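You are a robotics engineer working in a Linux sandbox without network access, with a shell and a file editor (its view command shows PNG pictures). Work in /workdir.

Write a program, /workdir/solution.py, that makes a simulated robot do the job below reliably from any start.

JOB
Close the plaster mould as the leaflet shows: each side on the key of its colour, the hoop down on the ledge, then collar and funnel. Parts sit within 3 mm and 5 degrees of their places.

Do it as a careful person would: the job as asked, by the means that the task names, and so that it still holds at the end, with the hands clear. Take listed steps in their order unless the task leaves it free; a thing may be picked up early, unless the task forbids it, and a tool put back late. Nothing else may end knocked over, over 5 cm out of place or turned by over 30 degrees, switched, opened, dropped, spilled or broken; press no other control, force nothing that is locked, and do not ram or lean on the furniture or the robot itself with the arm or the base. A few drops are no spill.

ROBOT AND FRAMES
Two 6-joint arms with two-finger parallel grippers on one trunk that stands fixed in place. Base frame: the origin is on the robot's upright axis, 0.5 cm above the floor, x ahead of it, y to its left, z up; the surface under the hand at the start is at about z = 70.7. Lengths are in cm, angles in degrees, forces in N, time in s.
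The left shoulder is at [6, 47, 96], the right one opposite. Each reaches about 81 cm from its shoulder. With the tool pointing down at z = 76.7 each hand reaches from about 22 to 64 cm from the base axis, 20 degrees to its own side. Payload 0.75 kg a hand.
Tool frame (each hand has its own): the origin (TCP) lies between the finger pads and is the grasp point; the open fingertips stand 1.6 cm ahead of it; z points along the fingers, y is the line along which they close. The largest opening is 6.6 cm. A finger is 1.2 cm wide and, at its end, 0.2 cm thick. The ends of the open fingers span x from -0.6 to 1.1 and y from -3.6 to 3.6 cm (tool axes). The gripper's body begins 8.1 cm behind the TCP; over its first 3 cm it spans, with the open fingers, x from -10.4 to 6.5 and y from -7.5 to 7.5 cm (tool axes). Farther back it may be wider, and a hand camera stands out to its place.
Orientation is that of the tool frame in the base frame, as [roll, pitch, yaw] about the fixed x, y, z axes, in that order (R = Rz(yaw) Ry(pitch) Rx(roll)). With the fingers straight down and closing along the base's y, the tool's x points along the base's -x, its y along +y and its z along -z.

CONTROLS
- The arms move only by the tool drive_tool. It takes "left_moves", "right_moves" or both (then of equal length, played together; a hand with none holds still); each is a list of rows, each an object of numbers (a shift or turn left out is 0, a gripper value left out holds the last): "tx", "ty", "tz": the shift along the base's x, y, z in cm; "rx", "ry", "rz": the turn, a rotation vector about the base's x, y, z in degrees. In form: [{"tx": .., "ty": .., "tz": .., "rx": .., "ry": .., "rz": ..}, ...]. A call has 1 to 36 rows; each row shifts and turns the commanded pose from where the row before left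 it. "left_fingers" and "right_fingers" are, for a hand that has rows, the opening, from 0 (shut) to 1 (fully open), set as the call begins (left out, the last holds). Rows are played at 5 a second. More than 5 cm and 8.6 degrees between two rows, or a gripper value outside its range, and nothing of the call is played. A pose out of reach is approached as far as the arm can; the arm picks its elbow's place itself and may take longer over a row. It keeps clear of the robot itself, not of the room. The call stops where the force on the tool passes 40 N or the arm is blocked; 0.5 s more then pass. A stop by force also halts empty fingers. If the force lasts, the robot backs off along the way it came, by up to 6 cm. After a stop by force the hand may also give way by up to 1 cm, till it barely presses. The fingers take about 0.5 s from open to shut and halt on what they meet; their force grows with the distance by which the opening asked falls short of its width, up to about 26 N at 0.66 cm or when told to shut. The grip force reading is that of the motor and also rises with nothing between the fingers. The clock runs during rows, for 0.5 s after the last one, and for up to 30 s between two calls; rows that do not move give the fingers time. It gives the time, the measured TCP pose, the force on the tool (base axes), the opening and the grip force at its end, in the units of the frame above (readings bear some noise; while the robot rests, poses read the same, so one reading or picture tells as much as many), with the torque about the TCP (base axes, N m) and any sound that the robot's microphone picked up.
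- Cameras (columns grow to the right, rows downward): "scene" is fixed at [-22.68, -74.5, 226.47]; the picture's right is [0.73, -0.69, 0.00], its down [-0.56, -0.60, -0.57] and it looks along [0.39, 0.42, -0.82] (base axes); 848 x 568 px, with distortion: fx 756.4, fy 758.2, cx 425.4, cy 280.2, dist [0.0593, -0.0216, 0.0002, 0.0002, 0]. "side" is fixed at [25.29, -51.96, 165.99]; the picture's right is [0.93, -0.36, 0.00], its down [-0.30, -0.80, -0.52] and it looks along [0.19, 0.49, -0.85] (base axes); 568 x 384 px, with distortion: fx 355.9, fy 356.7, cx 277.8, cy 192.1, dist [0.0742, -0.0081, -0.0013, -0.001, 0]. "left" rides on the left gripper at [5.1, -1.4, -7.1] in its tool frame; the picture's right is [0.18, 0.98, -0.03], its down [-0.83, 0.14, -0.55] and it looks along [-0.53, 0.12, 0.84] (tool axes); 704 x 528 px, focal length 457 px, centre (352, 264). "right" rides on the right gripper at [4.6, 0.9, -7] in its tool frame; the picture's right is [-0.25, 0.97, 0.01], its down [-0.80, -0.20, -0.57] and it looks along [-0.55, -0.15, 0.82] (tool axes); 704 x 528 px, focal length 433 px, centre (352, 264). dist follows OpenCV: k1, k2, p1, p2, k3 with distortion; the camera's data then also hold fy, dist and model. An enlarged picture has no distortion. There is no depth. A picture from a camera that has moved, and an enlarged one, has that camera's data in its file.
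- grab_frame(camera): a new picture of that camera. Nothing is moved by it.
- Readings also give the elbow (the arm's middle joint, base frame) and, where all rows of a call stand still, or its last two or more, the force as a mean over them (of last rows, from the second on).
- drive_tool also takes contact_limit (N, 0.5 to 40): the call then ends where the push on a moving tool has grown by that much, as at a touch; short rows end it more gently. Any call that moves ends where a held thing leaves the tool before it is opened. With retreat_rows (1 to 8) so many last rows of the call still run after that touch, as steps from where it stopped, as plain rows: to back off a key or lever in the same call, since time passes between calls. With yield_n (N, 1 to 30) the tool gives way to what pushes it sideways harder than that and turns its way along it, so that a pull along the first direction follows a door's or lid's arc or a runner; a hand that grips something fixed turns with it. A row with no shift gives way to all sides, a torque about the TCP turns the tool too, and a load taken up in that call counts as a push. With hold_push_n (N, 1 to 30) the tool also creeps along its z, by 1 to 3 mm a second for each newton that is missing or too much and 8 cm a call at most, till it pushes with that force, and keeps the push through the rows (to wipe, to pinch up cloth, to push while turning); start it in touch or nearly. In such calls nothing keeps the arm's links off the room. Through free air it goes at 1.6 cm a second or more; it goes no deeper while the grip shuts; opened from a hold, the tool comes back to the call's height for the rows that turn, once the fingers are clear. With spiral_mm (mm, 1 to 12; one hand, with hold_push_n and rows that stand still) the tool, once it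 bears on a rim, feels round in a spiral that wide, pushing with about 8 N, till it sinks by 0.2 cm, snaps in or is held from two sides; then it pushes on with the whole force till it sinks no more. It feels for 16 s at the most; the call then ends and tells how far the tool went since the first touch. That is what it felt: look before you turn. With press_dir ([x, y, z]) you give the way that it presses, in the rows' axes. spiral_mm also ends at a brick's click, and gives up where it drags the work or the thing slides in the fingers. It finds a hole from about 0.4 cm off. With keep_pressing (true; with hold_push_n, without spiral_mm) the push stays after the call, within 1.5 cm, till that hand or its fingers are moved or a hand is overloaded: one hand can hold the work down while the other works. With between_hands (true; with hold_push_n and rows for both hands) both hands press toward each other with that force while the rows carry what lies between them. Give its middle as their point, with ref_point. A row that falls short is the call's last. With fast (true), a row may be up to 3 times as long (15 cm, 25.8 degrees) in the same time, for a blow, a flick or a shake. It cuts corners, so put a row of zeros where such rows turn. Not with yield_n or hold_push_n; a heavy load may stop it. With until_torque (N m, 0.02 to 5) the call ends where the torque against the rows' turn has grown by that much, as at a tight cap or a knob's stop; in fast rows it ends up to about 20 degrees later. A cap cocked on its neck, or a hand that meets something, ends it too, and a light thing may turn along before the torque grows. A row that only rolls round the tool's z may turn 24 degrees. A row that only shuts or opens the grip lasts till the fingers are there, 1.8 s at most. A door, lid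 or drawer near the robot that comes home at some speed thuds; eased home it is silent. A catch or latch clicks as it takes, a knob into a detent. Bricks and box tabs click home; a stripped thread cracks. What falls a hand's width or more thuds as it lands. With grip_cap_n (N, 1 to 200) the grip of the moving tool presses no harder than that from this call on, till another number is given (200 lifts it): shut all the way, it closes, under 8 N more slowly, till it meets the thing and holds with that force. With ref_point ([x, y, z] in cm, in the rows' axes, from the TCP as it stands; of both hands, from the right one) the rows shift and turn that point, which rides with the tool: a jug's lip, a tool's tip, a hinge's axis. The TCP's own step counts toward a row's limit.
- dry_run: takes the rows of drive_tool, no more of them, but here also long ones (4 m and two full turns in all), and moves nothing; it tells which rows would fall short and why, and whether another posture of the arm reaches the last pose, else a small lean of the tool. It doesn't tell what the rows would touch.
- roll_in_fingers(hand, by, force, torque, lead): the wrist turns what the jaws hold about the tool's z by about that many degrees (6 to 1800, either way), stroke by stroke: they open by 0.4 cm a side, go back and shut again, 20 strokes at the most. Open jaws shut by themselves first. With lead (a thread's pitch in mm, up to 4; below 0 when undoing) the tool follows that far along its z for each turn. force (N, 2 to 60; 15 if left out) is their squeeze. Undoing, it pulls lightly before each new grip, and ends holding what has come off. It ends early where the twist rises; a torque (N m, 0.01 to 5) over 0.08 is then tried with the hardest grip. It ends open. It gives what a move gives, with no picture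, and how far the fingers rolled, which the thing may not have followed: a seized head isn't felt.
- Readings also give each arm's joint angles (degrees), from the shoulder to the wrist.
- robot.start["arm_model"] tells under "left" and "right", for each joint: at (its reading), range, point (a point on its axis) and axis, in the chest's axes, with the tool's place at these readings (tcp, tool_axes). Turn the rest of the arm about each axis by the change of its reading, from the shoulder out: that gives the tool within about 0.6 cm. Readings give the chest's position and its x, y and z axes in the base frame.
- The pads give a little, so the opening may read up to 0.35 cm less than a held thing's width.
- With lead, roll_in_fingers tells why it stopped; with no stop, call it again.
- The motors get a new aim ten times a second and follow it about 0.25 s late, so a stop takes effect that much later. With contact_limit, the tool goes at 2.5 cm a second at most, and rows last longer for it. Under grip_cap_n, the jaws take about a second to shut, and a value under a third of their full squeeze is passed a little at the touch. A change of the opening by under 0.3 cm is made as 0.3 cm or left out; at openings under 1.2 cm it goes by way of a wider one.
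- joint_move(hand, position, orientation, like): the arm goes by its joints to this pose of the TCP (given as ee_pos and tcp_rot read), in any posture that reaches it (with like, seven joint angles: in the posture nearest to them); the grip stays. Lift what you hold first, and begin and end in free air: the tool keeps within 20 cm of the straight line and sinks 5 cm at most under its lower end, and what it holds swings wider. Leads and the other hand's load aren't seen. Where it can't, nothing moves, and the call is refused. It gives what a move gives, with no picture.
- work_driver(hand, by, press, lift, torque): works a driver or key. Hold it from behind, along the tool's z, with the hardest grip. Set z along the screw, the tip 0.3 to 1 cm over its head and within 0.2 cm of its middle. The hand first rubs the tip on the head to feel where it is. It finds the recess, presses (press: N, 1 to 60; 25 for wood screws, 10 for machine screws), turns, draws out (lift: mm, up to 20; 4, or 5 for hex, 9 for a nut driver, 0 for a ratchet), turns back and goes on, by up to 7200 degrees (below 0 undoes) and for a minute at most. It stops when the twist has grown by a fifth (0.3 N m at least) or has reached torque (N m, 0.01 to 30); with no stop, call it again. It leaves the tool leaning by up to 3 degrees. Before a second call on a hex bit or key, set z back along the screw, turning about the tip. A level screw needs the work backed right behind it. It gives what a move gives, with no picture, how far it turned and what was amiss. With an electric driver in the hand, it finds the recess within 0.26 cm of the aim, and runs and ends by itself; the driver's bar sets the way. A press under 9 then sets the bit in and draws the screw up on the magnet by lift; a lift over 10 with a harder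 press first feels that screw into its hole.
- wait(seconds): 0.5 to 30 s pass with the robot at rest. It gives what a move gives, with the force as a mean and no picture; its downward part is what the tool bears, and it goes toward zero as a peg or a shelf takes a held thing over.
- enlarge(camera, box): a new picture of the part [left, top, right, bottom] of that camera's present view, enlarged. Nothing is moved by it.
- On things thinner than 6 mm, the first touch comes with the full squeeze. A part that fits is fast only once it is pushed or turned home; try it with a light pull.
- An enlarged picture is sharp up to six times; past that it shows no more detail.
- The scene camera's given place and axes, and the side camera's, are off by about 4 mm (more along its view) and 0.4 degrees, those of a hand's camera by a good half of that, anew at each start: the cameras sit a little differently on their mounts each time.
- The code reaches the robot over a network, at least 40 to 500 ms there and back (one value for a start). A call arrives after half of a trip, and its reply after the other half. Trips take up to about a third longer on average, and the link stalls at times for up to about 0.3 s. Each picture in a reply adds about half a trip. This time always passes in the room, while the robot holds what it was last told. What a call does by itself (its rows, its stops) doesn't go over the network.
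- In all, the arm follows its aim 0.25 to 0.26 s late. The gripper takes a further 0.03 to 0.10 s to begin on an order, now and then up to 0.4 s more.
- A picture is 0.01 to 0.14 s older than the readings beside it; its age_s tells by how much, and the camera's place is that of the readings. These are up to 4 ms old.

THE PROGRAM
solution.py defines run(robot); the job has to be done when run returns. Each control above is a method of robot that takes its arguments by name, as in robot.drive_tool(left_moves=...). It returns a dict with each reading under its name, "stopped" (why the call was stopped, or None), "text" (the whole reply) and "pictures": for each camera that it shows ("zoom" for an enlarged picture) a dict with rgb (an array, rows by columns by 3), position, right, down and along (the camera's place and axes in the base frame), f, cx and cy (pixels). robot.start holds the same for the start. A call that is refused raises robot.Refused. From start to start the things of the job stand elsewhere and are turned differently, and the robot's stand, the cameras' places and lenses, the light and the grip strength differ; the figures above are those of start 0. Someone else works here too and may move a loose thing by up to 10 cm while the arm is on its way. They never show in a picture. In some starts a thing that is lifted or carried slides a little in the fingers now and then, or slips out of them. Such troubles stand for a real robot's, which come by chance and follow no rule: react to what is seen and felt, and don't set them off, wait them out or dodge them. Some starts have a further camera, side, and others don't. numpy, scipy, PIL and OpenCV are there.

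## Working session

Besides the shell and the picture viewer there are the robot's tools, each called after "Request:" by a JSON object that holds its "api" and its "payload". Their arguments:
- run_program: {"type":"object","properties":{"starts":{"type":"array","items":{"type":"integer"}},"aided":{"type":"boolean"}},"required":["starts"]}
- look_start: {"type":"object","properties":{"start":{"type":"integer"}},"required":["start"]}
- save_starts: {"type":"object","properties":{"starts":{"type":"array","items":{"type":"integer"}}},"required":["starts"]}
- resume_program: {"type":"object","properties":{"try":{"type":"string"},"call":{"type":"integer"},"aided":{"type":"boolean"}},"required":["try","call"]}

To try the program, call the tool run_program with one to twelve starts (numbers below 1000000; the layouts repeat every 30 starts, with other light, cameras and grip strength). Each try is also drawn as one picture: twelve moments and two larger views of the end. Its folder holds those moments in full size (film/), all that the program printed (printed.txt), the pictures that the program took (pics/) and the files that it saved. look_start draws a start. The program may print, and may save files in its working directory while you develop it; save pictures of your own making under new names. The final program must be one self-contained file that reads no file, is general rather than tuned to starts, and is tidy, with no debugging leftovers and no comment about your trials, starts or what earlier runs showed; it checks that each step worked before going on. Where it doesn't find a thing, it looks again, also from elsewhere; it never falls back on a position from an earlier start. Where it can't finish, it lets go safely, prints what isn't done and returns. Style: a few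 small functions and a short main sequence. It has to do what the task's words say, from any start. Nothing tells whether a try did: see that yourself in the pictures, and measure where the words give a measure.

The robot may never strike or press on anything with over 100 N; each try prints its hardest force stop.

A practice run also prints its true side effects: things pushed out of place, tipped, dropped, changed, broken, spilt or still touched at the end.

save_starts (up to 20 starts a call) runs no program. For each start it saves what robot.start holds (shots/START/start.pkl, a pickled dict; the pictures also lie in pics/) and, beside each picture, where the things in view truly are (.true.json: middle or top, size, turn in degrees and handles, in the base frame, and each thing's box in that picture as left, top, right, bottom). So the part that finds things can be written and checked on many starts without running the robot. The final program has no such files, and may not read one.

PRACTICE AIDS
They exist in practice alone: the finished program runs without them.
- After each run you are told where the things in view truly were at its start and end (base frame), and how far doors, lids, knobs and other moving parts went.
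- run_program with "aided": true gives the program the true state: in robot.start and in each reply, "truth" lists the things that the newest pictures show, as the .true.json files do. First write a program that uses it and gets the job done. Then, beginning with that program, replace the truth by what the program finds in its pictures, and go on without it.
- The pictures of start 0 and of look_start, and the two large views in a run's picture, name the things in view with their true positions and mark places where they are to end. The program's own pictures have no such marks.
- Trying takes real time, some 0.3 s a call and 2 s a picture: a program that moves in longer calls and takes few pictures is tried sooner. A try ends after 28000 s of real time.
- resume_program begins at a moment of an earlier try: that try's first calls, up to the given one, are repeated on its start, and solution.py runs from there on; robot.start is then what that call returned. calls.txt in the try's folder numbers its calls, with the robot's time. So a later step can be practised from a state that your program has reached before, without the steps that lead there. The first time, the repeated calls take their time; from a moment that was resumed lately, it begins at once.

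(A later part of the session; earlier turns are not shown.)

```bash
cd /workdir && cat src/e_rig.py
```

```text
# ---------------------------------------------------------------- moving and looking

class Lag:
    """Learns how far an arm's joints stay behind their aim: a sag, and friction against the way they move."""
    SCATTER = np.array([0.12, 0.2, 0.33, 0.2, 0.22, 0.25])
    DEAD_BAND = np.array([0.06, 0.08, 0.1, 0.2, 0.15, 0.3]) * DEG

    def __init__(self):
        self.x = np.array([[0, -1.5, -0.6, 0, -0.05, 0], [0.24, 0.84, 0.38, 0.1, 0.08, 0.3]]).T
        self.P = np.tile(np.diag([0.2, 0.08]) ** 2, (6, 1, 1))

    def terms(self, q):
        """Sag and friction at these joint angles; the shoulder's grow with the reach."""
        lever = norm((at(links("left", q)[2], (0, 0, -12)) - shoulder("left"))[:2]) / 55 - 1
        return (self.x + np.outer(np.arange(6) == 1, (-2.2, 0.6)) * lever).T * DEG

    def aims(self, path, reading, aim):
        """Aims that take up the slack and make the joints follow the path, and how each is dragged at its end."""
        sag, friction = self.terms(reading)
        drag, aims = np.clip((aim - reading - sag) / friction, -1, 1), []
        steps = np.diff(np.vstack([reading, path]), axis=0)
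        for q, step in zip([reading, *path], [steps[0], *steps]):
            sag, friction = self.terms(q)
            drag = np.clip(drag + step / (0.04 * DEG), -1, 1)
            aims.append(q + sag + friction * drag)
        wanted = path[-1] - reading
        if len(path) == 1:
            aims[-1] = np.where((aims[-1] - aim - 0.6 * wanted) * wanted < 0, aim + 0.6 * wanted, aims[-1])
        moving = np.abs(path - reading).max(0) > self.DEAD_BAND
        return np.where(moving, aims, aim), drag * moving

    def learn(self, aim, reading, drag, travel):
        sag, friction = self.terms(reading)
        surprise = np.clip((aim - reading - sag - friction * drag) / DEG, -1, 1)
        self.P += np.diag([0.04 + 0.2 * min(travel, 1), 0.01 + 0.03 * min(travel, 1)]) ** 2
        for j in np.flatnonzero(np.abs(drag) > 0.9):
            row = np.array([1, drag[j]])
            gain = self.P[j] @ row / (row @ self.P[j] @ row + self.SCATTER[j] ** 2)
            self.x[j] += gain * surprise[j]
            self.P[j] -= np.outer(gain, row @ self.P[j])
        self.x[:, 1] = self.x[:, 1].clip(0.05, 1.6)


def rows_along(poses, step):
    """Rows for drive_tool that follow the poses in steps of at most that length, easing in and out."""
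    twists = np.array([twist_between(A, B, A[:3, 3]) for A, B in zip(poses, poses[1:])])
    lengths = np.maximum(norm(twists[:, :3], axis=1) / step, norm(twists[:, 3:], axis=1) / (8 * DEG)) + 1e-6
    total, count = lengths.sum(), int(lengths.sum()) + 2
    pace = np.minimum(1, 0.5 * np.minimum(np.arange(1, count + 1), np.arange(count, 0, -1)))
    stations = np.interp(np.cumsum(pace)[:-1] / pace.sum() * total, np.r_[0, np.cumsum(lengths)], np.arange(len(poses)))
    stops = [poses[0], *(nudge(twists[int(s)] * (s % 1), poses[int(s), :3, 3]) @ poses[int(s)] for s in stations), poses[-1]]
    return [dict(zip(("tx", "ty", "tz", "rx", "ry", "rz"), (twist_between(A, B, A[:3, 3]) / spread(1, 1)).tolist()))
            for A, B in zip(stops, stops[1:])]


class Rig:
    """The robot, together with what is known of the world."""

    def __init__(self, robot):
        self.robot, self.world = robot, World()
        self.note(robot.start)
        self.aim, self.lag = dict.fromkeys(HANDS), {hand: Lag() for hand in HANDS}
        pictures = robot.start["pictures"]
        self.white = {camera: white_of(picture["rgb"], np.full(3, 190.0)) for camera, picture in pictures.items()}
        self.lenses = {camera: View(camera, picture, self.world.postures, self.white[camera])
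                       for camera, picture in pictures.items()}

    def note(self, reply):
        """Take in the readings; an arm's errors drift as it moves."""
        postures = {}
        for hand in HANDS:
            mirror = -SIGN[hand]
            q = np.delete(reply[hand + "_joint angles"], 2) * (mirror, 1, 1, mirror, 1, mirror) * DEG
            postures[hand] = Posture(q, reply[hand + "_finger_gap"])
            travel = norm(q - self.world.postures.get(hand, postures[hand]).q)
            self.world.loosen(hand, np.r_[0.08 * JOINT_ERROR, spread(0.03, 0)] * np.sqrt(min(travel, 1)))
        self.world.postures = postures

    def swing(self, hand, T):
        """Go to a pose in free air by the joints, after which the arm's aim is known exactly."""
        angles = Rotation.from_matrix(T[:3, :3]).as_euler("xyz", degrees=True)
        self.note(self.robot.joint_move(hand=hand, position=T[:3, 3].tolist(), orientation=angles.tolist()))
        self.aim[hand] = joints_for(hand, T)

    def follow(self, hand, path, step=3.0, touching=False):
        """Make the joint readings follow a path."""
        reading, lag = self.world.postures[hand].q, self.lag[hand]
        aims, drag = lag.aims(path, reading, self.aim[hand])
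        rows = rows_along(links(hand, np.vstack([self.aim[hand], aims]))[2], step) + [{}]
        for first in range(0, len(rows), 36):
            reply = self.robot.drive_tool(**{hand + "_moves": rows[first:first + 36]})
            self.note(reply)
            if reply["stopped"]:
                self.aim[hand] = self.world.postures[hand].q
                raise Setback(f"the {hand} arm was stopped: {reply['stopped']}")
        self.aim[hand] = aims[-1]
        if not touching:
            lag.learn(aims[-1], self.world.postures[hand].q, drag, norm(path[-1] - reading))

    def glide(self, hand, T, step=1.2, touching=False):
        """Move the tool straight to a pose."""
        self.follow(hand, reach_for(self.world, hand, straight(self.world.tool(hand), T)[1:]), step, touching)

    def settle(self, hand, T, within):
        """Move the tool straight to a pose and correct until the readings say that it is there; height matters less."""
        held = self.world.held_by(hand)
        for attempt in range(7):
            self.glide(hand, T)
            miss = twist_between(self.world.tool(hand), T, self.world.middle(held) if held else T[:3, 3])
            if max(norm(miss[:2]), 0.4 * abs(miss[2]), 7 * norm(miss[3:])) < within * (1 + 0.1 * attempt):
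                break

    def travel(self, hand, T):
        """Bring the tool to a pose by a free way."""
        goal = reach_for(self.world, hand, T[None])[0]
        self.follow(hand, route(self.world, hand, goal), 2.5 if self.world.held_by(hand) else 4)

    def fingers(self, hand, gap):
        opening = float(np.clip(gap / FULL_GAP, 0, 1))
        self.note(self.robot.drive_tool(**{hand + "_moves": [{}] * 3, hand + "_fingers": opening}))

    def frame(self, camera, points):
        """The box around some points in a camera's picture."""
        lens = self.lenses[camera]
        lens.postures = self.world.postures
        seen = local(self.world.camera(lens), points)
        uv, border = lens.pixels(seen), 3 * lens.f / max(seen[:, 2].mean(), 1) + 6
        corners = np.r_[(uv.min(0) - border).clip(0, lens.size - 60), (uv.max(0) + border).clip(60, lens.size)]
        return corners.astype(int).tolist()

    def view(self, camera, points=None):
        """An undistorted picture of some points, or of all that the camera sees."""
        corners = [0, 0, *self.lenses[camera].size.tolist()] if points is None else self.frame(camera, points)
        picture = self.robot.enlarge(camera=camera, box=corners)["pictures"]["zoom"]
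        self.white[camera] = white_of(picture["rgb"], self.white[camera])
        return View(camera, picture, self.world.postures, self.white[camera])

    def views_of(self, names, hand=None):
        """Pictures of some parts from the cameras that show them best, and from the hand at work."""
        world, worth = self.world, {}
        for camera, lens in self.lenses.items():
            lens.postures = world.postures
            counts = [len(world.outline(lens, name)) for name in names]
            if camera != hand and counts[0] > 30:
                sharpness = lens.f / norm(world.camera(lens)[:3, 3] - world.middle(names[0]))
                worth[camera] = (counts[0] + np.mean(counts)) * np.sqrt(sharpness)
        points = np.vstack([apply(world.pose_of(name), SHAPES[name].skin * world.scale) for name in names])
        chosen = sorted(worth, key=worth.get, reverse=True)[:2 if hand else 3]
        return [self.view(camera, points) for camera in chosen] + ([self.view(hand)] if hand else [])


def usable(world, views):
    """The views whose cameras are known well enough, after correcting them by the known parts."""
    good = []
    for view in sorted(views, key=lambda v: -rate(world, [v], next(iter(world.anchors)))[1]):
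        prior = world.x.copy()
        if align(world, view):
            good.append(view)
            if (world.x != prior).any():
                world.fit([view], prior)
    return good


def catch_up(world, views, name, doubt):
    """Follow a part that may have moved by that much."""
    score, T = refine(world, views, name, world.pose_of(name)[None], doubt)
    if score > rate(world, views, name)[0] + 0.04:
        world.put(name, T, spread(0.2, 3), world.holders[name])
    world.loosen(name, spread(0.05, 0.7))


def astray(world, views, name):
    """Whether some view ought to show the part at its pose, and none does."""
    if name in covered(world):
        return False
    sights = [rate(world, [view], name) for view in views]
    in_mould = name != "foot" and seated(world, name, 0.5, 6)
    least_evidence, least_score = (0.45, 0.36) if in_mould else (0.3, 0.44)
    return any(evidence > least_evidence for _, evidence in sights) and all(score < least_score for score, _ in sights)


def recheck(world, views):
    """Follow the parts that have shifted, and forget those that are gone from their places."""
    for name in world.anchors:
        world.loosen(name, spread(0.05, 0.3))
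    world.fit(views)
    for name in list(world.anchors):
        if name not in covered(world) and rate(world, views, name)[1] > 0.6:
            catch_up(world, views, name, spread(0.5, 5))
    for name in [name for name in world.anchors if astray(world, views, name)]:
        world.forget(name)


def in_fingers(world, name):
    """Whether a part that should be held lies between the fingertips."""
    hand = world.holders[name]
    tips = apply(world.tool(hand), box((0, 0.7), (0,), (0, 0.8, 1.5)))
    between = SHAPES[name].distance(local(world.pose_of(name), tips) / world.scale).min() < 0.35
    return between and (name == "funnel" or world.postures[hand].gap > 0.2)


def look(rig, name, hand, doubt, beside=()):
    """Measure a part that may be off by that much, together with those beside it."""
    world = rig.world
    views = usable(world, rig.views_of([name, *beside], hand))
    catch_up(world, views, name, doubt)
    for other in beside:
        world.loosen(other, spread(0.02, 0.05) if other in ("foot", *covered(world)) else spread(0.04, 0.4))
    world.fit(views)
    for other in (name, *beside):
        if astray(world, views, other):
            catch_up(world, views, other, spread(1.2, 15))
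            world.fit(views)
        if astray(world, views, other):
            raise Setback(f"the {other} part isn't where it was expected")
    if world.holders[name] and not in_fingers(world, name):
        raise Setback(f"the {name} part isn't in the fingers")


# ---------------------------------------------------------------- surveying

def gaze(point, wrist, camera_side, ahead):
    """A tool pose with the wrist at a place and a point in view of the hand's camera."""
    z = unit(np.subtract(point, wrist))
    y = unit(np.cross(z, camera_side))
    T = shift(*wrist)
    T[:3, :3] = np.c_[np.cross(y, z), y, z]
    return T @ rot(Y, ahead * DEG) @ shift(z=HAND_LENGTH)


def lookout(world, hand, index):
    """Poses high over the table from which a hand's camera sees its half."""
    (x, y, z), s = world.board[:3, 3], SIGN[hand]
    forward, outward, camera_side = ((-4, 12, (0, s, 0)), (-5, 24, (-0.3, s, 0)), (-12, 14, (-1, 0.6 * s, 0)),
                                     (8, 28, (-1, s, 0)), (-6, 38, (-1, 0, 0)))[index]
    return gaze((x + forward, y + outward * s, z), (x - 14, y / 2 + 32 * s, 130), camera_side, 22)


def home(world, hand):
    """Where a hand waits and watches the mould."""
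    x, y, z = world.board[:3, 3]
    return gaze((x, y, z + 6), (x - 25, y / 2 + 34 * SIGN[hand], 118), (0, 0, -1), 15)


def go_home(rig, hand):
    T = home(rig.world, hand)
    if norm(rig.world.postures[hand].q - rig.world.joints(hand, T)) > 0.15:
        rig.travel(hand, T)
    if rig.world.postures[hand].gap < FULL_GAP - 0.5:
        rig.fingers(hand, FULL_GAP)


def survey(rig):
    """Look over the table, from one place after another, until every part is found."""
    world, kept = rig.world, []
    for index in range(5):
        for hand in HANDS:
            if rig.aim[hand] is not None and world.leaflet is not None:
                rig.travel(hand, lookout(world, hand, index))
                rig.fingers(hand, FULL_GAP)
            rig.swing(hand, lookout(world, hand, index))
        area = apply(world.board, box((-52, 52), (-24, 24), (0, 8)))
        views = [rig.view(camera, None if camera in HANDS else area) for camera in rig.lenses]
        if world.leaflet is None and "foot" not in world.anchors:
            find_foot(world, views)
        if world.anchors:
            kept = kept[-5:] + usable(world, views)
        if kept and index > 0:
            if world.leaflet is None:
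                world.board = world.pose_of("foot")
                find_leaflet(world, kept)
            recheck(world, kept)
            find_parts(world, kept, any_way_up=index > 1)
            world.fit(kept)
            if len(world.anchors) == 1 + len(ORDER):
                return
    raise Setback("not every part was found")
```

```bash
cd /workdir && cat src/f_job.py
```

```text
# ---------------------------------------------------------------- handling the parts

def mould(name):
    """The foot and the parts that go on it before this one."""
    return ("foot",) + ORDER[:ORDER.index(name)]


def tool_for(world, name, T):
    """The tool pose that brings a held part to the pose T."""
    return T @ inv(world.pose_of(name)) @ world.tool(world.holders[name])


def take(rig, name, plan):
    """Take the part by the planned grip, from the table or from the other hand."""
    world, hand, grip, giver = rig.world, plan.hand, plan.grip, rig.world.holders[name]
    place = world.middle(name)
    if not giver:
        go_home(rig, OTHER[hand])
    rig.travel(hand, shift(z=0 if giver else 1.5) @ world.pose_of(name) @ grip.pose @ shift(z=-5))
    rig.fingers(hand, grip.opening + 0.4)
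    for distance, within in ((3, 0.25), (0, 0.16)):
        look(rig, name, hand, spread(0.4, 4))
        if norm(world.middle(name) - place) > 1.5:
            raise Setback(f"the {name} part has moved")
        rig.settle(hand, world.pose_of(name) @ grip.pose @ shift(z=-distance), within)
    rig.fingers(hand, 0)
    if not grip.width - 1.0 < world.postures[hand].gap < grip.width + 0.8:
        raise Setback(f"the fingers didn't close on the {name} part")
    world.put(name, world.pose_of(name), spread(0.3, 4), hand)
    if giver:
        let_go(rig, giver)
        go_home(rig, giver)
    else:
        rig.glide(hand, shift(z=3) @ world.tool(hand))
    look(rig, name, hand, spread(0.4, 6))


def let_go(rig, hand):
    """Open the fingers a little and draw them back."""
    rig.fingers(hand, rig.world.postures[hand].gap + 1.6)
    T = rig.world.tool(hand)
    rig.glide(hand, T @ shift(z=-4.5))


def steer(rig, name, offset):
    """Bring a held part by sight to an offset from its seat."""
    world, hand = rig.world, rig.world.holders[name]
    for within in (0.16, 0.2, 0.26, 0.45):
        rig.settle(hand, tool_for(world, name, nearest_seat(world, name) @ offset), 0.1)
        look(rig, name, hand, spread(0.2, 3), mould(name))
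        miss = offset_from(world, name, nearest_seat(world, name) @ offset)
        if max(norm(miss[:2]), 0.3 * abs(miss[2]), 6 * norm(miss[3:])) < within:
            return
    raise Setback(f"the {name} part doesn't come into line with its seat")


def lower(rig, name):
    """Lower a held part into its seat and centre it there; says whether it went down."""
    world, hand = rig.world, rig.world.holders[name]
    for within in (0.13, 0.15, 0.18, 0.2):
        rig.glide(hand, tool_for(world, name, nearest_seat(world, name) @ shift(z=-0.12)), 0.5, touching=True)
        look(rig, name, hand, spread(0.2, 3), mould(name))
        miss = offset_from(world, name, nearest_seat(world, name))
        if miss[2] > 0.42 or seated(world, name, within, 2):
            break
    return miss[2] < 0.25


def bring_to_seat(rig, name, target):
    """Carry the held part over its seat, lower it by sight, and let go once it is down."""
    world, hand = rig.world, rig.world.holders[name]
    rig.travel(hand, tool_for(world, name, target @ lead_in(world, name)))
    look(rig, name, hand, spread(0.3, 4), mould(name))
    rig.settle(hand, tool_for(world, name, nearest_seat(world, name) @ lead_in(world, name)), 0.3)
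    for _ in range(5):
        steer(rig, name, shift(0.12 if name in SIDES else 0, 0, MOUTH[name] * world.scale))
        if lower(rig, name):
            break
    else:
        raise Setback(f"the {name} part doesn't go down")
    world.put(name, world.pose_of(name), spread(0.2, 3))
    let_go(rig, hand)
    look(rig, name, hand, spread(0.3, 4), mould(name))


def set_down(rig, name, target):
    """Stand the held part on the table."""
    world, hand = rig.world, rig.world.holders[name]
    rig.travel(hand, tool_for(world, name, shift(z=2.5) @ target))
    look(rig, name, hand, spread(0.3, 4))
    rig.settle(hand, tool_for(world, name, shift(z=1) @ target), 0.3)
    rig.glide(hand, tool_for(world, name, shift(z=-0.2) @ target), 0.5, touching=True)
    world.put(name, world.pose_of(name), spread(0.2, 3))
    let_go(rig, hand)


def hold_out(rig, name, target):
    """Hold the part where the other hand can take it."""
    hand = rig.world.holders[name]
    rig.travel(hand, tool_for(rig.world, name, target))
    look(rig, name, hand, spread(0.3, 4))


def fit_part(rig, name):
    """Bring one part to its seat, by as many grips as that takes."""
    world = rig.world
    planner = Planner(world, name)
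    for _ in range(5):
        take(rig, name, planner.plan_taking())
        plan = planner.plan_carrying()
        {"seat": bring_to_seat, "table": set_down, "air": hold_out}[plan.kind](rig, name, plan.target)
        if plan.kind == "seat":
            return
    raise Setback(f"the {name} part gets no nearer to its seat")


def nearest_rest(world, name):
    """A free place nearby for a held part: upright if the grip allows, else turned as it is."""
    turn, upright = inv(world.board) @ world.pose_of(name), free_spots(world, name)
    options = np.vstack([upright] + [resting(world, name, world.middle(name) + step, turn[None])
                                     for step in box((-14, -7, 0, 7), range(-24, 25, 6), (0,))])
    costs = holding_costs(world, name, world.holders[name], Planner(world, name).present_grip(), options, (0, 0, 3))[:, 0]
    on_board = local(world.board, world.middle(name, options))
    costs[len(upright):] += 6 + 2 * (on_board[len(upright):, 2] - on_board[len(upright):, 2].min())
    costs += 0.1 * norm(world.middle(name, options) - world.middle(name), axis=1) + 50 * (on_board[:, 1] < -20)
    return options[costs.argmin()]


def free_hands(rig):
    """Put down what the hands still hold, and draw them back."""
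    world = rig.world
    for hand in sorted(HANDS, key=lambda hand: bool(world.held_by(hand))):
        name = world.held_by(hand)
        if name:
            rig.glide(hand, shift(z=3) @ world.tool(hand))
            try:
                look(rig, name, hand, spread(0.6, 10))
            except Setback:
                if world.postures[hand].gap < 0.1:
                    world.forget(name)
        if world.held_by(hand):
            set_down(rig, name, nearest_rest(world, name))
        elif world.postures[hand].gap < FULL_GAP - 1:
            let_go(rig, hand)


def next_part(world):
    """The first part that isn't in its seat and can still be got at."""
    return next((name for name in ORDER[len(covered(world)):] if not seated(world, name)), None)


def close_mould(rig):
    """Find the parts, fit those that aren't in place, and look at the result with the hands clear."""
    survey(rig)
    for _ in range(len(ORDER) + 3):
        if next_part(rig.world):
            fit_part(rig, next_part(rig.world))
    for hand in HANDS:
        go_home(rig, hand)
    look(rig, "funnel", None, spread(0.2, 3), mould("funnel"))


def withdraw(rig):
    free_hands(rig)
    for hand in HANDS:
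        go_home(rig, hand)


def attempt(rig, step):
    """Do a step; says whether it went through."""
    try:
        step(rig)
    except (Setback, rig.robot.Refused) as trouble:
        print("Setback:", trouble)
        return False
    return True


def run(robot):
    rig = Rig(robot)
    for _ in range(8):
        if attempt(rig, close_mould) and not next_part(rig.world):
            break
        if not any(attempt(rig, withdraw) for _ in range(3)):
            break
    undone = [name for name in ORDER if not seated(rig.world, name, 0.33, 5)]
    print("Not seen in place: " + ", ".join(undone) if undone else "The mould is closed.")
```

```bash
cd /workdir && cat src/b_views.py src/c_world.py
```

```text
# ---------------------------------------------------------------- pictures

Posture = namedtuple("Posture", "q gap")


def ramp(value, zero, one):
    return np.clip((value - zero) / (one - zero), 0, 1)


def white_of(rgb, fallback):
    """The colour of the whitest things in a picture, if it shows any."""
    pixels = rgb.reshape(-1, 3)[::7]
    white = np.median(pixels[pixels.min(1) >= np.percentile(pixels.min(1), 98.5)], axis=0)
    return white if white.min() > max(0.75 * white.max(), 0.85 * fallback.min()) else fallback


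def colour_maps(image):
    """How well each pixel of a white-balanced picture fits each of COLOURS."""
    r, g, b = cv2.split(image + 0.02)
    high, low = np.maximum(np.maximum(r, g), b), np.minimum(np.minimum(r, g), b)
    return np.stack([
        ramp(low / high, 0.69, 0.84) * ramp(r - 2 * np.maximum(b - r, -0.025), 0.32, 0.43),
        ramp(r / g, 1.5, 1.9) * ramp(b / g, 0.6, 0.8),
        ramp(b / r, 1.35, 1.7) * ramp(b / g, 1.15, 1.3),
        ramp(g / r, 1.15, 1.4) * ramp(g / b, 1.05, 1.2),
        ramp(high, 0.48, 0.36) * ramp(low / high, 0.55, 0.7),
        np.maximum(ramp(r / g, 1.36, 1.52) * ramp(r / b, 1.6, 2.0), ramp(r, 0.96, 1.0) * ramp(r / b, 2.2, 2.6)),
        ramp(b / r, 1.35, 1.65)])


class View:
    """One picture, with the postures of the arms when it was taken."""

    def __init__(self, camera, picture, postures, white):
        self.camera, self.postures = camera, postures
        self.image = cv2.GaussianBlur((picture["rgb"] / white).astype(np.float32), (0, 0), 0.8)
        self.size = np.array(self.image.shape[1::-1])
        self.f, self.centre = picture["f"], np.array([picture["cx"], picture["cy"]])
        axes = np.array([picture["right"], picture["down"], picture["along"]]).T
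        self.mount = pose(picture["position"], Rotation.from_matrix(axes).as_rotvec())
        if camera in HANDS:
            self.mount = inv(links(camera, postures[camera].q)[2]) @ self.mount
        self.colours = colour_maps(self.image)
        self.edge_maps = {}

    def pixels(self, points):
        """Picture places of points given in the camera's frame."""
        return points[..., :2] / np.maximum(points[..., 2:], 0.1) * self.f + self.centre

    def indices(self, points):
        uv = np.clip(self.pixels(points) + 0.5, 0, self.size - 1).astype(int)
        return uv[..., 1], uv[..., 0]

    def edge_distances(self, colour):
        """Pixel distances to the nearest edge beside that colour, for eight directions of its normal."""
        if colour not in self.edge_maps:
            slopes = np.stack([cv2.Sobel(self.image, -1, 1, 0), cv2.Sobel(self.image, -1, 0, 1)])
            dx, dy = np.take_along_axis(slopes, (slopes ** 2).sum(0).argmax(2)[None, ..., None], 3)[..., 0]
            edges = cv2.Canny(np.int16(dx * 1000), np.int16(dy * 1000), 80, 170, L2gradient=True) > 0
            edges &= cv2.dilate(self.colours[colour], np.ones((5, 5))) > 0.5
            direction = np.arctan2(dy[edges], dx[edges]) / np.pi * 8
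            blank = np.ones((8,) + edges.shape, np.uint8)
            blank[:, edges] = np.abs((direction - np.arange(8)[:, None] + 4) % 8 - 4) > 1
            self.edge_maps[colour] = np.stack([cv2.distanceTransform(b, cv2.DIST_L2, 3).clip(0, 255).round()
                                               .astype(np.uint8) for b in blank])
        return self.edge_maps[colour]

    def find_edges(self, uv, normals, spread, colour):
        """How far along its normal the likeliest edge lies from each place, and how clear it is."""
        reach = int(min(2.5 * spread + 3, 60))
        steps = np.arange(-reach, reach + 1.0)
        along = normals[:, ::-1] * (1, -1)
        lines = [np.float32(uv[:, None] + k * along[:, None] + normals[:, None] * steps[:, None]) for k in (0, -1.5, 1.5)]
        profile = sum(cv2.remap(self.image, line, None, cv2.INTER_LINEAR, None, cv2.BORDER_REPLICATE) for line in lines)
        beside = cv2.dilate(cv2.remap(self.colours[colour], lines[0], None, cv2.INTER_LINEAR), np.ones((1, 9)))
        slope = norm(np.gradient(profile / 3, axis=1), axis=2)
        before, here, after = slope[:, :-2], slope[:, 1:-1], slope[:, 2:]
        clarity = (here > before) * (here >= after) * beside[:, 1:-1] * ramp(here, 0.008, 0.04)
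        offset = steps[1:-1] + 0.5 * (before - after) / np.minimum(before - 2 * here + after, -1e-6)
        best = np.arange(len(uv)), (clarity * np.exp(-0.5 * (steps[1:-1] / (1.3 * spread + 1)) ** 2)).argmax(1)
        return offset[best].clip(-reach, reach), clarity[best]
# ---------------------------------------------------------------- what is where

def spread(distance, degrees):
    return np.repeat([distance, degrees * DEG], 3)


WORK_CENTRE = np.array([52.0, 0.0, 72.2])
BOARD_THICKNESS = 1.03
BOARD = Hull(box((-38, 38), (-12.3, 12.3), (-5, 0)))
LEAFLET = Hull(np.r_[box((-21.5, 21.5), (14.3, 31), (-1,)), box((-21.5, 21.5), (33.5, 35), (25.5,))])
JOINT_ERROR = np.array([1.0, 0.9, 1.5, 2.0, 2.5, 3.0]) * DEG
PRIOR = {"scene": spread(0.6, 0.4), "side": spread(0.6, 0.4), "scale": np.array([0.04]),
         **{hand: np.r_[JOINT_ERROR, spread(0.2, 0.3), spread(0.22, 0.3)] for hand in HANDS},
         **{name: spread(1, 10) for name in ("foot",) + ORDER}}


class World:
    """A Kalman filter over the poses and the scale of the parts and the errors of cameras and arms."""

    def __init__(self):
        ends = np.cumsum([len(s) for s in PRIOR.values()])
        self.slots = {key: np.arange(end - len(s), end) for (key, s), end in zip(PRIOR.items(), ends)}
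        self.x = np.zeros(ends[-1])
        self.P = np.diag(np.concatenate(list(PRIOR.values())) ** 2)
        self.postures, self.anchors, self.holders = {}, {}, {}
        self.board, self.leaflet = shift(*WORK_CENTRE) @ rot(Z, -90 * DEG), None

    @property
    def scale(self):
        return 1.03 + self.error("scale")[0]

    def error(self, key):
        return self.x[self.slots[key]]

    def loosen(self, key, amount):
        slots = self.slots[key][:len(amount)]
        self.P[slots, slots] += amount ** 2

    def put(self, name, T, amount, hand=None):
        """Start afresh with a part at the pose T; with a hand, it rides along with that hand."""
        self.anchors[name], self.holders[name] = inv(self.tool(hand)) @ T if hand else T, hand
        slots = self.slots[name]
        self.x[slots] = self.P[slots] = self.P[:, slots] = 0
        self.loosen(name, amount)

    def forget(self, name):
        self.anchors.pop(name, None)
        self.holders.pop(name, None)

    def held_by(self, hand):
        return next((name for name, holder in self.holders.items() if holder == hand), None)

    def arm(self, hand, q):
        base = nudge(self.error(hand)[6:12], WORK_CENTRE)
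        return [base @ T for T in links(hand, q + self.error(hand)[:6])]

    def tool(self, hand, q=None):
        return self.arm(hand, self.postures[hand].q if q is None else q)[2]

    def joints(self, hand, T):
        """The joint readings at which the tool is truly at the poses T."""
        return joints_for(hand, inv(nudge(self.error(hand)[6:12], WORK_CENTRE)) @ T) - self.error(hand)[:6]

    def camera(self, view):
        error = self.error(view.camera)
        mount = view.mount @ pose(error[-6:-3], error[-3:])
        return self.tool(view.camera, view.postures[view.camera].q) @ mount if view.camera in HANDS else mount

    def pose_of(self, name):
        T = self.anchors[name] @ nudge(self.error(name), SHAPES[name].centre)
        return self.tool(self.holders[name]) @ T if self.holders[name] else T

    def middle(self, name, T=None):
        return at(self.pose_of(name) if T is None else T, SHAPES[name].centre * self.scale)

    def hulls(self, hand, posture):
        """The arm's convex pieces with their poses: two fingers, then the rest."""
        upper, fore, tool = self.arm(hand, posture.q)
        return ([(hull, tool @ shift(y=side * posture.gap / 2)) for side, hull in FINGERS.items()]
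                + [(hull, tool) for hull in PALM + [HAND_CAMERA]] + [(FOREARM_HULL, fore), (UPPER_ARM_HULL, upper)])

    def shows(self, view, points, but=None):
        """Which points lie in the picture, outside the dark of the mould, and hidden by nothing but the named part."""
        C, flat = self.camera(view), points.reshape(-1, 3)
        eye, seen = C[:3, 3], local(C, flat)
        uv = view.pixels(seen)
        free = (seen[:, 2] > 2) & (uv > 3).all(1) & (uv < view.size - 4).all(1)
        bodies = [] if self.leaflet is None else [(LEAFLET, self.leaflet, 0.5)]
        if "foot" in self.anchors:
            x, y, z = local(self.pose_of("foot"), flat).T / self.scale
            free &= (np.abs(np.hypot(x, y) - 3.25) > 0.45) | (z > FOOT_TOP + SIDE_HEIGHT - 0.5)
        for hand, posture in view.postures.items():
            pieces = self.hulls(hand, posture)
            bodies += [(*piece, 0.15) for piece in pieces[:2]]
            bodies += [(*piece, 0.7) for piece in pieces[2:] if hand != view.camera]
        for hull, T, margin in bodies:
            free[free] = ~hull.hides(local(T, flat[free]), local(T, eye), margin)
        for name in self.anchors.keys() - {but}:
            T = self.pose_of(name)
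            free[free] = ~SHAPES[name].hides(local(T, flat[free]) / self.scale, local(T, eye) / self.scale)
        return free.reshape(points.shape[:-1])

    def jacobian(self, key, pose_now, centre):
        """The twist about a centre that a pose makes for each of the state's numbers under the key."""
        J, T = np.zeros((6, len(self.x))), pose_now()
        for i in self.slots[key]:
            self.x[i] += 1e-3
            J[:, i] = twist_between(T, pose_now(), centre) * 1e3
            self.x[i] -= 1e-3
        return J

    def outline(self, view, name):
        """Indices of the part's edge samples that show in the view."""
        T, shape = self.pose_of(name), SHAPES[name]
        edges = shape.aspect(local(T, self.camera(view)[:3, 3]) / self.scale)[0]
        return edges[self.shows(view, apply(T, shape.edges[edges] * self.scale), name)]

    def measure(self, view, name, edges, J, reach):
        """For edge samples: their gradients in the state, their offsets in the picture (cm), weights."""
        T, C, shape = self.pose_of(name), self.camera(view), SHAPES[name]
        points = apply(T, shape.edges[edges] * self.scale)
        seen = local(C, points)
        across = np.cross(seen, shape.tangents[edges] @ T[:3, :3].T @ C[:3, :3])
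        across /= norm(across[:, :2], axis=1, keepdims=True) + 1e-9
        gradient = across @ C[:3, :3].T
        H = np.c_[gradient, np.cross(points - WORK_CENTRE, gradient)] @ J
        H[:, self.slots["scale"][0]] = (gradient * (points - T[:3, 3])).sum(1) / self.scale
        pixel = seen[:, 2] / view.f
        doubt = min(np.sqrt(((H @ self.P) * H).sum(1).mean()) + 0.02, reach)
        offsets, clarity = view.find_edges(view.pixels(seen), across[:, :2], doubt / pixel.mean(), shape.colour)
        return H, offsets * pixel, clarity / max(1, clarity.sum() / 30), 0.025 + 0.4 * pixel

    def fit(self, views, prior=None):
        """Update the filter with the edges of all known parts; prior is the state before any rough alignment."""
        prior = self.x.copy() if prior is None else prior
        part_moves = {name: sum(self.jacobian(key, lambda: self.pose_of(name), WORK_CENTRE)
                                for key in (name, hand) if key) for name, hand in self.holders.items()}
        camera_moves = [self.jacobian(v.camera, lambda: self.camera(v), WORK_CENTRE) for v in views]
        known = information = inv(self.P)
        for step, reach in enumerate((0.35, 0.25, 0.16, 0.1, 0.06, 0.04)):
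            if step % 3 == 0:
                sights = [(view, name, self.outline(view, name), J - K)
                          for view, K in zip(views, camera_moves) for name, J in part_moves.items()]
            rows = [self.measure(*sight, reach) for sight in sights if len(sight[2]) >= 12]
            if not rows:
                break
            H, offsets, clarity, noise = map(np.concatenate, zip(*rows))
            wanted = offsets + H @ (self.x - prior)
            for slack in (reach, reach / 2, reach / 4):
                weights = clarity / noise ** 2 / (1 + ((wanted - H @ (self.x - prior)) / (noise + slack)) ** 2) ** 2
                information = known + (H.T * weights) @ H
                self.x = prior + np.linalg.solve(information, (H.T * weights) @ wanted)
        self.P = inv(information)
        self.P = (self.P + self.P.T) / 2


class Matcher:
    """Rates how well a shape fits some views, near each of several poses."""

    def __init__(self, world, views, kind, bases):
        self.shape, self.bases, self.sights = SHAPES[kind], bases, []
        self.centre = world.middle(kind, bases).mean(0)
        self.evidence, self.caution = np.zeros(len(bases)), 0.06 * len(views)
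        for view in views:
            C = world.camera(view)
            aspects = [self.shape.rough_aspect(local(T, C[:3, 3])) for T in bases]
            edges = np.array([np.resize(thin(e, 70), 70) for e, _ in aspects])
            spots = np.array([self.pick_spots(s) for _, s in aspects])
            points = apply(bases, np.hstack([self.shape.edges[edges], self.shape.spots[spots]]) * world.scale)
            showing = world.shows(view, points, kind)
            if showing.mean() > 0.1:
                tangents = self.shape.tangents[edges] @ np.swapaxes(bases[:, :3, :3], 1, 2) @ C[:3, :3]
                across = np.cross(local(C, points[:, :70]), tangents)
                directions = np.round(np.arctan2(across[..., 1], across[..., 0]) / np.pi * 8).astype(int) % 8
                self.sights.append((view, inv(C), points, showing, directions, self.shape.spot_colours[spots]))
                self.evidence += showing[:, :70].mean(1)

    def pick_spots(self, spots):
        return np.resize(np.r_[thin(spots[self.shape.marks[spots]], 10), thin(spots, 20)], 30)

    def __call__(self, moves, blur):
        """Scores from 0 to 1 for each base pose under each move; edges count if within about blur."""
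        total = np.zeros((len(self.bases), moves.shape[-3]))
        for view, into_camera, points, showing, directions, colours in self.sights:
            seen = apply(np.float32(into_camera @ moves), np.float32(points[:, None]))
            v, u = view.indices(seen)
            gaps = view.edge_distances(self.shape.colour)[directions[:, None], v[..., :70], u[..., :70]]
            near = 1 / (1 + (gaps / (0.7 + blur * view.f / max(seen[:, 0, :, 2].mean(), 1))) ** 2)
            right = view.colours[colours[:, None], v[..., 70:], u[..., 70:]] * showing[:, None, 70:]
            fill = (right.sum(2) + 0.5) / (showing[:, 70:].sum(1)[:, None] + 1)
            total += (near * showing[:, None, :70]).mean(2) * fill
        return total / (self.evidence[:, None] + self.caution + 1e-6)

    def climb(self, covariance, blur):
        """The best twist for each base pose, drawn from a covariance and narrowed down, and its score."""
        rng, count = np.random.default_rng(0), len(self.bases)
        best = np.zeros((count, 12, 6))
        for step in range(9):
            centred = best - best.mean(1, keepdims=True)
            root = np.linalg.cholesky(covariance * 0.3 ** step + np.swapaxes(centred, 1, 2) @ centred / 24)
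            parents = np.repeat(best, 60 if step == 0 else 16, axis=1)
            twists = np.hstack([best, parents + rng.normal(size=parents.shape) @ np.swapaxes(root, 1, 2)])
            scores = self(nudge(twists, self.centre), max(blur * 0.7 ** step, 0.12))
            odds = scores - 0.002 * ((twists @ inv(covariance)) * twists).sum(2)
            top = np.arange(count)[:, None], np.argsort(-odds, axis=1)[:, :12]
            best = twists[top]
        return best[:, 0], scores[top][:, 0]


def rate(world, views, name, T=None):
    """How well the part fits the views at a pose, and how much of it they show."""
    matcher = Matcher(world, views, name, (world.pose_of(name) if T is None else T)[None])
    return matcher(np.eye(4)[None], 0.12)[0, 0], matcher.evidence[0]


def refine(world, views, kind, poses, amount):
    """The score and the pose of the best fit near any of the poses."""
    for share in (1, 0.35):
        matcher = Matcher(world, views, kind, poses)
        twists, scores = matcher.climb(np.diag((amount * share) ** 2), amount[0] * share)
        poses = nudge(twists, matcher.centre) @ poses
        if kind in ("foot", "hoop") and share == 1 and len(poses) > 1:
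            spun = poses[scores.argmax()] @ rot(Z, np.arange(0, 360, 5) * DEG)
            poses = spun[np.argsort(-Matcher(world, views, kind, spun)(np.eye(4)[None], 0.3)[:, 0])[:3]]
    return scores.max(), poses[scores.argmax()]


def align(world, view):
    """Correct a camera roughly, by a resting part that it shows well; says whether the view is of use."""
    matchers = {name: Matcher(world, [view], name, world.pose_of(name)[None])
                for name, hand in world.holders.items() if not hand}
    doubt = np.inf
    for name in sorted(matchers, key=lambda name: -matchers[name].evidence[0] * SHAPES[name].radius)[:3]:
        matcher = matchers[name]
        if matcher.evidence[0] < 0.35 and np.isfinite(doubt):
            break
        K = (world.jacobian(view.camera, lambda: world.camera(view), matcher.centre)
             - world.jacobian(name, lambda: world.pose_of(name), matcher.centre))
        K[3:, world.slots[name]] = 0
        covariance = K @ world.P @ K.T
        doubt = np.sqrt(np.trace(covariance[:3, :3]))
        if doubt < 0.35 or matcher.evidence[0] < 0.35:
            break
        twists, scores = matcher.climb(covariance * 1.5, min(doubt, 1.5))
        if scores[0] > 0.35:
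            world.x -= world.P @ K.T @ np.linalg.solve(covariance, twists[0])
            return True
    return doubt < 0.6


# ---------------------------------------------------------------- finding things

SIDE_RESTS = (0, -93, 98)
REST_TILTS = {"side": SIDE_RESTS, "funnel": (0, 58, 180), "collar": (0, 180)}
YAW_STEPS = {"side": np.arange(0, 360, 15), "foot": np.arange(-10, 11, 10), "hoop": np.arange(0, 180, 30),
             "collar": np.zeros(1), "funnel": np.arange(0, 360, 20)}
TABLE_GRID = np.stack(np.meshgrid(np.arange(-58, 58, 0.5), np.arange(-24, 32, 0.5), [1.2], indexing="ij"), -1)[:, :, 0]


def resting(world, kind, place, turns):
    """Poses of a part that rests, turned so against the board, with its middle over a place."""
    poses = world.board @ turns
    poses[:, :3, 3] += (*place[:2], world.board[2, 3] + 26) - world.middle(kind, poses)
    for _ in range(14):
        poses[:, 2, 3] -= clearance(world, apply(poses, SHAPES[kind].skin * world.scale), kind).min(1)
    return poses


def likely_places(world, views, kind):
    """Places on the table where the views agree on seeing the part's colour."""
    shape = SHAPES[kind]
    points = apply(world.board, TABLE_GRID)
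    votes, voters = 0, 0.25 * len(views)
    for view in views:
        showing = world.shows(view, points)
        votes += showing * view.colours[shape.colour][view.indices(local(world.camera(view), points))]
        voters += showing
    width = {"hoop": 25, "foot": 21, "collar": 17}.get(kind, 9)
    agreement = (votes / voters) ** 2
    heat = cv2.blur(agreement, (width, width)) - cv2.blur(agreement, (3 * width, 3 * width))
    if kind == "foot":
        heat *= (np.abs(TABLE_GRID[..., :2]) < (32, 14)).all(2)
    if world.leaflet is not None:
        x, y, _ = np.moveaxis(local(world.leaflet, points), -1, 0)
        heat *= (np.abs(x) > 22) | (y < 13)
    places, least = [], max(0.2 * heat.max(), 0.004)
    while heat.max() > least and len(places) < (40 if kind == "foot" else 16):
        places.append(points[np.unravel_index(heat.argmax(), heat.shape)])
        heat[norm(points - places[-1], axis=2) < 4.5] = 0
    return places


def candidates(world, views, kind, count, any_way_up=False):
    """Distinct (score, pose) of a shape, of which count rest on the table; the best first."""
    turns = np.concatenate([rot(Z, YAW_STEPS[kind] * DEG) @ rot(Y, tilt * DEG) for tilt in REST_TILTS.get(kind, (0,))])
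    places = likely_places(world, views, kind)
    if any_way_up and kind != "foot":
        random_turns = Rotation.random(700 if kind == "side" else 150, random_state=0).as_rotvec()
        turns, places = np.vstack([turns, pose((0, 0, 0), random_turns)]), places[:4 * count]
    steps = np.linspace(-3, 3, 9)
    moves, rough = pose(box(steps, steps, (0,))), []
    for place in places:
        bases = resting(world, kind, place, turns)
        scores = Matcher(world, views, kind, bases)(moves, 0.5)
        top = np.argsort(-scores.max(1))[:6 if kind == "side" else 3]
        rough.append((scores.max(), moves[scores.argmax(1)[top]] @ bases[top]))
    rough = sorted(rough, key=lambda r: -r[0])[:2 * count + 1]
    found = []
    for score, T in sorted((refine(world, views, kind, poses, spread(0.5, 7)) for _, poses in rough), key=lambda r: -r[0]):
        lies = abs(clearance(world, apply(T, SHAPES[kind].skin * world.scale)).min()) < 0.9 or kind == "foot"
        if lies and score > 0.3 and all(norm(world.middle(kind, T) - world.middle(kind, U)) > 3.5 for _, U in found):
            found.append((score, T))
    return found


def stripe_shows(world, views, name, T):
    """How far a side at that pose bears the stripe of that name."""
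    shape, hits = SHAPES[name], [0.0]
    for view in views:
        C = world.camera(view)
        spots = shape.aspect(local(T, C[:3, 3]) / world.scale)[1]
        points = apply(T, shape.spots[spots[shape.spot_colours[spots] != shape.colour]] * world.scale)
        where = view.indices(local(C, points[world.shows(view, points)]))
        hits += list(view.colours[COLOURS.index(name)][where])
    return np.mean(hits)


def find_foot(world, views):
    """Place the foot by the view that shows it best."""
    found = [hit for view in views for hit in candidates(world, [view], "foot", 1)]
    score, T = max(found, key=lambda hit: hit[0], default=(0, None))
    if score > 0.45:
        level = shift(*T[:3, 3]) @ rot(Z, np.arctan2(T[1, 0], T[0, 0]))
        world.put("foot", level, np.array([2.5, 2.5, 1.5, 0.1 * DEG, 0.1 * DEG, 4 * DEG]))


def find_leaflet(world, views):
    """Find how far along the board the leaflet stands."""
    world.leaflet = None
    offsets = np.arange(-45, 45.1, 0.5)
    points = apply(world.board, np.array([[(x, 15 + 0.73 * z, z - 1) for z in range(4, 24, 2)] for x in offsets]))
    white = sum(world.shows(view, points) * (view.colours[0][view.indices(local(world.camera(view), points))] - 0.5)
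                for view in views)
    world.leaflet = world.board @ shift(offsets[np.convolve(white.sum(1), np.ones(85), "same").argmax()])


def find_parts(world, views, any_way_up):
    """Search the views for the parts whose places aren't known."""
    for name in ("foot", "hoop", "funnel", "collar"):
        if name not in world.anchors:
            for score, T in candidates(world, views, name, 1, any_way_up)[:1]:
                if score > 0.42:
                    world.put(name, T, spread(0.3, 4))
    missing = [name for name in SIDES if name not in world.anchors]
    found = [(score, T, {name: stripe_shows(world, views, name, T) for name in missing})
             for score, T in (candidates(world, views, "side", len(missing), any_way_up) if missing else [])]
    for score, T, stripes in sorted(found, key=lambda f: -f[0] - 0.5 * max(f[2].values())):
        name = max(missing, key=stripes.get, default=None)
        if name and (stripes[name] > 0.35 or len(missing) == 1 and score > 0.5):
            world.put(name, T, spread(0.3, 4))
            missing.remove(name)
```

```bash
cd /workdir && cat dev/wrap.py dev/solution_wrap.py dev/ed.py dev/build.sh dev/brief.sh; ls dev runs | head -120
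```

```text
import sys,time,pickle,traceback,os
from dbg import *
from mont import montage
class Spy:
    def __init__(s,robot):
        s.r=robot; s.start=robot.start; s.Refused=robot.Refused; s.truth={}; s.t=0; s.n=0; s.pics=0; s.eat(robot.start); s.last=robot.start
    def eat(s,r):
        s.truth.update({t['name']:t for t in r.get('truth') or [] if 'size' in t}); s.t=r.get('time',s.t)
        if 'left_ee_pos' in r: s.last=r
    def __getattr__(s,k):
        def f(**a):
            s.n+=1; r=getattr(s.r,k)(**a); s.eat(r); s.pics+=k=='enlarge'
            if r.get('stopped'): log('STOPPED',k,r['stopped'])
            for l in r['text'].split('\n'):
                if any(w in l.lower() for w in('sound','heard','thud','short','slip')): log('TEXT',l[:200])
            return r
        return f
spy=None; F=None; T0=0; last_views=[]; count=0
def log(*a):
    print(f'[{spy.n} {spy.t:.0f}s]',*a,file=F,flush=True)
def hook(owner,name,before=None,after=None,always=False):
    f=getattr(owner,name); f=getattr(f,'orig',f)
    def g(*a,**k):
        if before: before(*a,**k)
        try: r=f(*a,**k)
        except Setback as e:
            if always: after(None,*a,**k)
            if not getattr(e,'told',0): e.told=1; log('SETBACK',name,e)
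            raise
        if after: after(r,*a,**k)
        return r
    g.orig=f; setattr(owner,name,g)
def fmt(o): return '(%.2f %.2f %.2f|%.1f %.1f %.1f)'%tuple(o/spread(1,1))
def snap(w,views,tag):
    if not views: return
    os.makedirs('dbg',exist_ok=True)
    montage([overlay(w,v) for v in views],len(views) if len(views)<5 else 4,600,f'dbg/{spy.n:03d}_{tag}.jpg',[f'{spy.n} {tag} {v.camera}' for v in views])
def pack(views): return [(v.camera,cv2.imencode('.jpg',v.picture['rgb'],[1,97])[1],{a:b for a,b in v.picture.items() if a!='rgb'},v.postures,v.white) for v in views]
def keep(r,w,views): last_views[:]=r; state['all']=views
state={}
def pre_look(rig,name,*a,**k):
    w=rig.world; state['T']=w.pose_of(name); state['w']=pickle.dumps(w)
def post_look(r,rig,name,*a,**k):
    w=rig.world; snap(w,last_views,name)
    pickle.dump((state['w'],name,a,k,pack(state['all']),spy.truth),open(f'dbg/{spy.n:03d}.pkl','wb'))
    if name not in w.anchors or 'foot' not in w.anchors: return
    o=offset_from(w,name,nearest_seat(w,name))
    log(' look',name,''.join(v.camera[:2] for v in last_views),'%.2f/%.1f'%rate(w,last_views,name),'chg',fmt(offset_from(w,name,state['T'])),*(('seat',fmt(o)) if norm(o[:2])<4 else ()),errors(w,spy.truth,[name]) if spy.truth else '')
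def desc(g):
    G=g.pose; t=at(G,np.array([.36,0,1.6])); return 'L%.0f C%.0f b%.0f z%.1f w%.2f cam%s'%(np.degrees(np.arccos(np.clip(-G[2,2],-1,1))),np.degrees(np.arcsin(min(1,abs(G[2,1])))),np.degrees(np.arctan2(t[1],t[0])),t[2],g.width,'+' if G[2,0]>0 else '-')
def run(robot):
    global spy,F
    spy=Spy(robot); F=open('log.txt','w'); t0=time.time(); c0=time.process_time()
    hook(M,'usable',after=keep); hook(M,'close_mould'); hook(M,'withdraw'); hook(M,'look',pre_look,post_look,True)
    hook(View,'__init__',after=lambda r,s,c,p,po,wh:s.__dict__.update(picture=p,white=wh))
    hook(Rig,'__init__',after=lambda r,s,*a:state.update(rig=s))
    hook(M,'survey',after=lambda r,rig,*a:(log('survey',errors(rig.world,spy.truth) if spy.truth else sorted(rig.world.anchors)),snap(rig.world,last_views,'survey')),always=True)
    hook(Planner,'plan',before=lambda s,st:pickle.dump((s.world,s.name),open(f'dbg/{spy.n:03d}_plan.pkl','wb')),after=lambda p,s,st:log('PLAN',s.name,p.hand,p.kind,'%.1f'%p.cost,desc(p.grip)))
    hook(Rig,'fingers',after=lambda r,s,h,g:g==0 and log(' grip',s.world.postures[h].gap,spy.last[h+'_gripper_force']))
    hook(Rig,'travel',before=lambda s,h,T:pickle.dump((s.world,h,T),open('dbg/travel.pkl','wb')))
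    os.makedirs('dbg',exist_ok=True); hook(M,'recheck',before=lambda w,v:pickle.dump((w,pack(v),spy.truth),open(f'dbg/{spy.n:03d}_survey.pkl','wb')),after=lambda r,w,v:log('recheck missing',[n for n in NAMES if n not in w.anchors]))
    V=open('moves.txt','w')
    hook(Rig,'follow',after=lambda r,s,h,path,*a,**k:print(spy.n,h[0],(path[-1]/DEG).round(0),'miss',(path[-1]-s.world.postures[h].q)/DEG,(links(h,path[-1])[2]-links(h,s.world.postures[h].q)[2])[:3,3],a,k,spy.last[h+'_ft_force'],file=V,flush=True))
    moves=[]; f0=Rig.follow
    def follow(s,h,path,*a,**k):
        b=(h,s.aim[h],s.world.postures[h].q); f0(s,h,path,*a,**k); moves.append((*b,s.aim[h],s.world.postures[h].q,path,s.world.held_by(h),a,k))
    follow.orig=f0.orig; Rig.follow=follow
    try: M.run(spy)
    except Exception: s=traceback.format_exc(); log(s); print(s[-400:])
    w=state['rig'].world; pickle.dump(moves,open('moves.pkl','wb'))
    if 'foot' in w.anchors: log('END',*[n+fmt(offset_from(w,n,nearest_seat(w,n))) for n in ORDER if n in w.anchors])
    F.close(); t=open('log.txt').read()
    print(f'calls {spy.n} pics {spy.pics} real {time.time()-t0:.0f} cpu {time.process_time()-c0:.0f} setbacks',t.count('SETBACK'))
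import sys,os
os.environ['OMP_NUM_THREADS']=os.environ['OPENBLAS_NUM_THREADS']='1'
sys.path.insert(0,'/workdir/dev')
from wrap import run
import glob
def sub(old,new,count=1):
    hits=[f for f in glob.glob('/workdir/src/*.py') if old in open(f).read()]
    n=sum(open(f).read().count(old) for f in hits)
    assert n==count or (count==0 and n),(n,old)
    for f in hits: s=open(f).read(); open(f,'w').write(s.replace(old,new))
def redef(src,name=None):
    """replace a top-level def/class or a method by name"""
    import re
    src=src.strip('\n'); head=re.search(r'^( *)(def|class) (\w+)',src,re.M) if name is None else None
    pat=re.compile(r'^(%s)(def|class) %s\b'%(head.group(1) if head else ' *',name or head.group(3)),re.M)
    hits=[(f,m) for f in glob.glob('/workdir/src/*.py') for m in pat.finditer(open(f).read())]
    assert len(hits)==1,(len(hits),src[:60])
    f,m=hits[0]; s=open(f).read(); e=re.compile(r'\n\n+(?= {0,%d}\S)|\n*\Z'%len(m.group(1))).search(s,m.end())
    open(f,'w').write(s[:m.start()]+src+s[e.start():] if src else s[:m.start()]+s[e.end():])
#!/bin/bash
cd /workdir && python - <<'P'
import glob
open('dev/main.py','w').write('\n\n'.join(open(f).read() for f in sorted(glob.glob('src/*.py'))))
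P
#!/bin/bash
for d in /workdir/runs/$1*; do echo "== $(basename $d) $(tail -1 $d/printed.txt)"; grep -E "SETBACK|STOPPED|TEXT|Error|recheck" $d/log.txt | grep -v "missing \['red', 'blue', 'green', 'black', 'hoop', 'collar', 'funnel'\]" | cut -c1-150 | head -${2:-14}; done
dev:
__pycache__
brief.sh
build.sh
dbg.py
dims.json
ed.py
fitdims.py
geo.py
grip.py
handfit.py
handmodel.py
kin.py
main.py
mont.py
see.py
solution_wrap.py
state.pkl
t_detect.py
t_lag.py
t_plan.py
t_profile.py
t_scores.py
t_survey.py
t_why.py
wrap.py

runs:
003_start0
004_start1
004_start2
004_start21
004_start25
004_start5
005_start0
006_start0
006_start8
007_start8
008_start8
009_start91
009_start95
010_start102
010_start103
010_start105
010_start106
010_start110
010_start111
010_start115
010_start117
010_start92
010_start93
010_start94
010_start97
011_start13
012_start13
012_start24
013_start24
014_start24
015_start24
016_start39
016_start40
016_start42
016_start43
016_start48
016_start53
017_start45
017_start46
017_start49
017_start50
017_start51
017_start55
017_start56
017_start62
```

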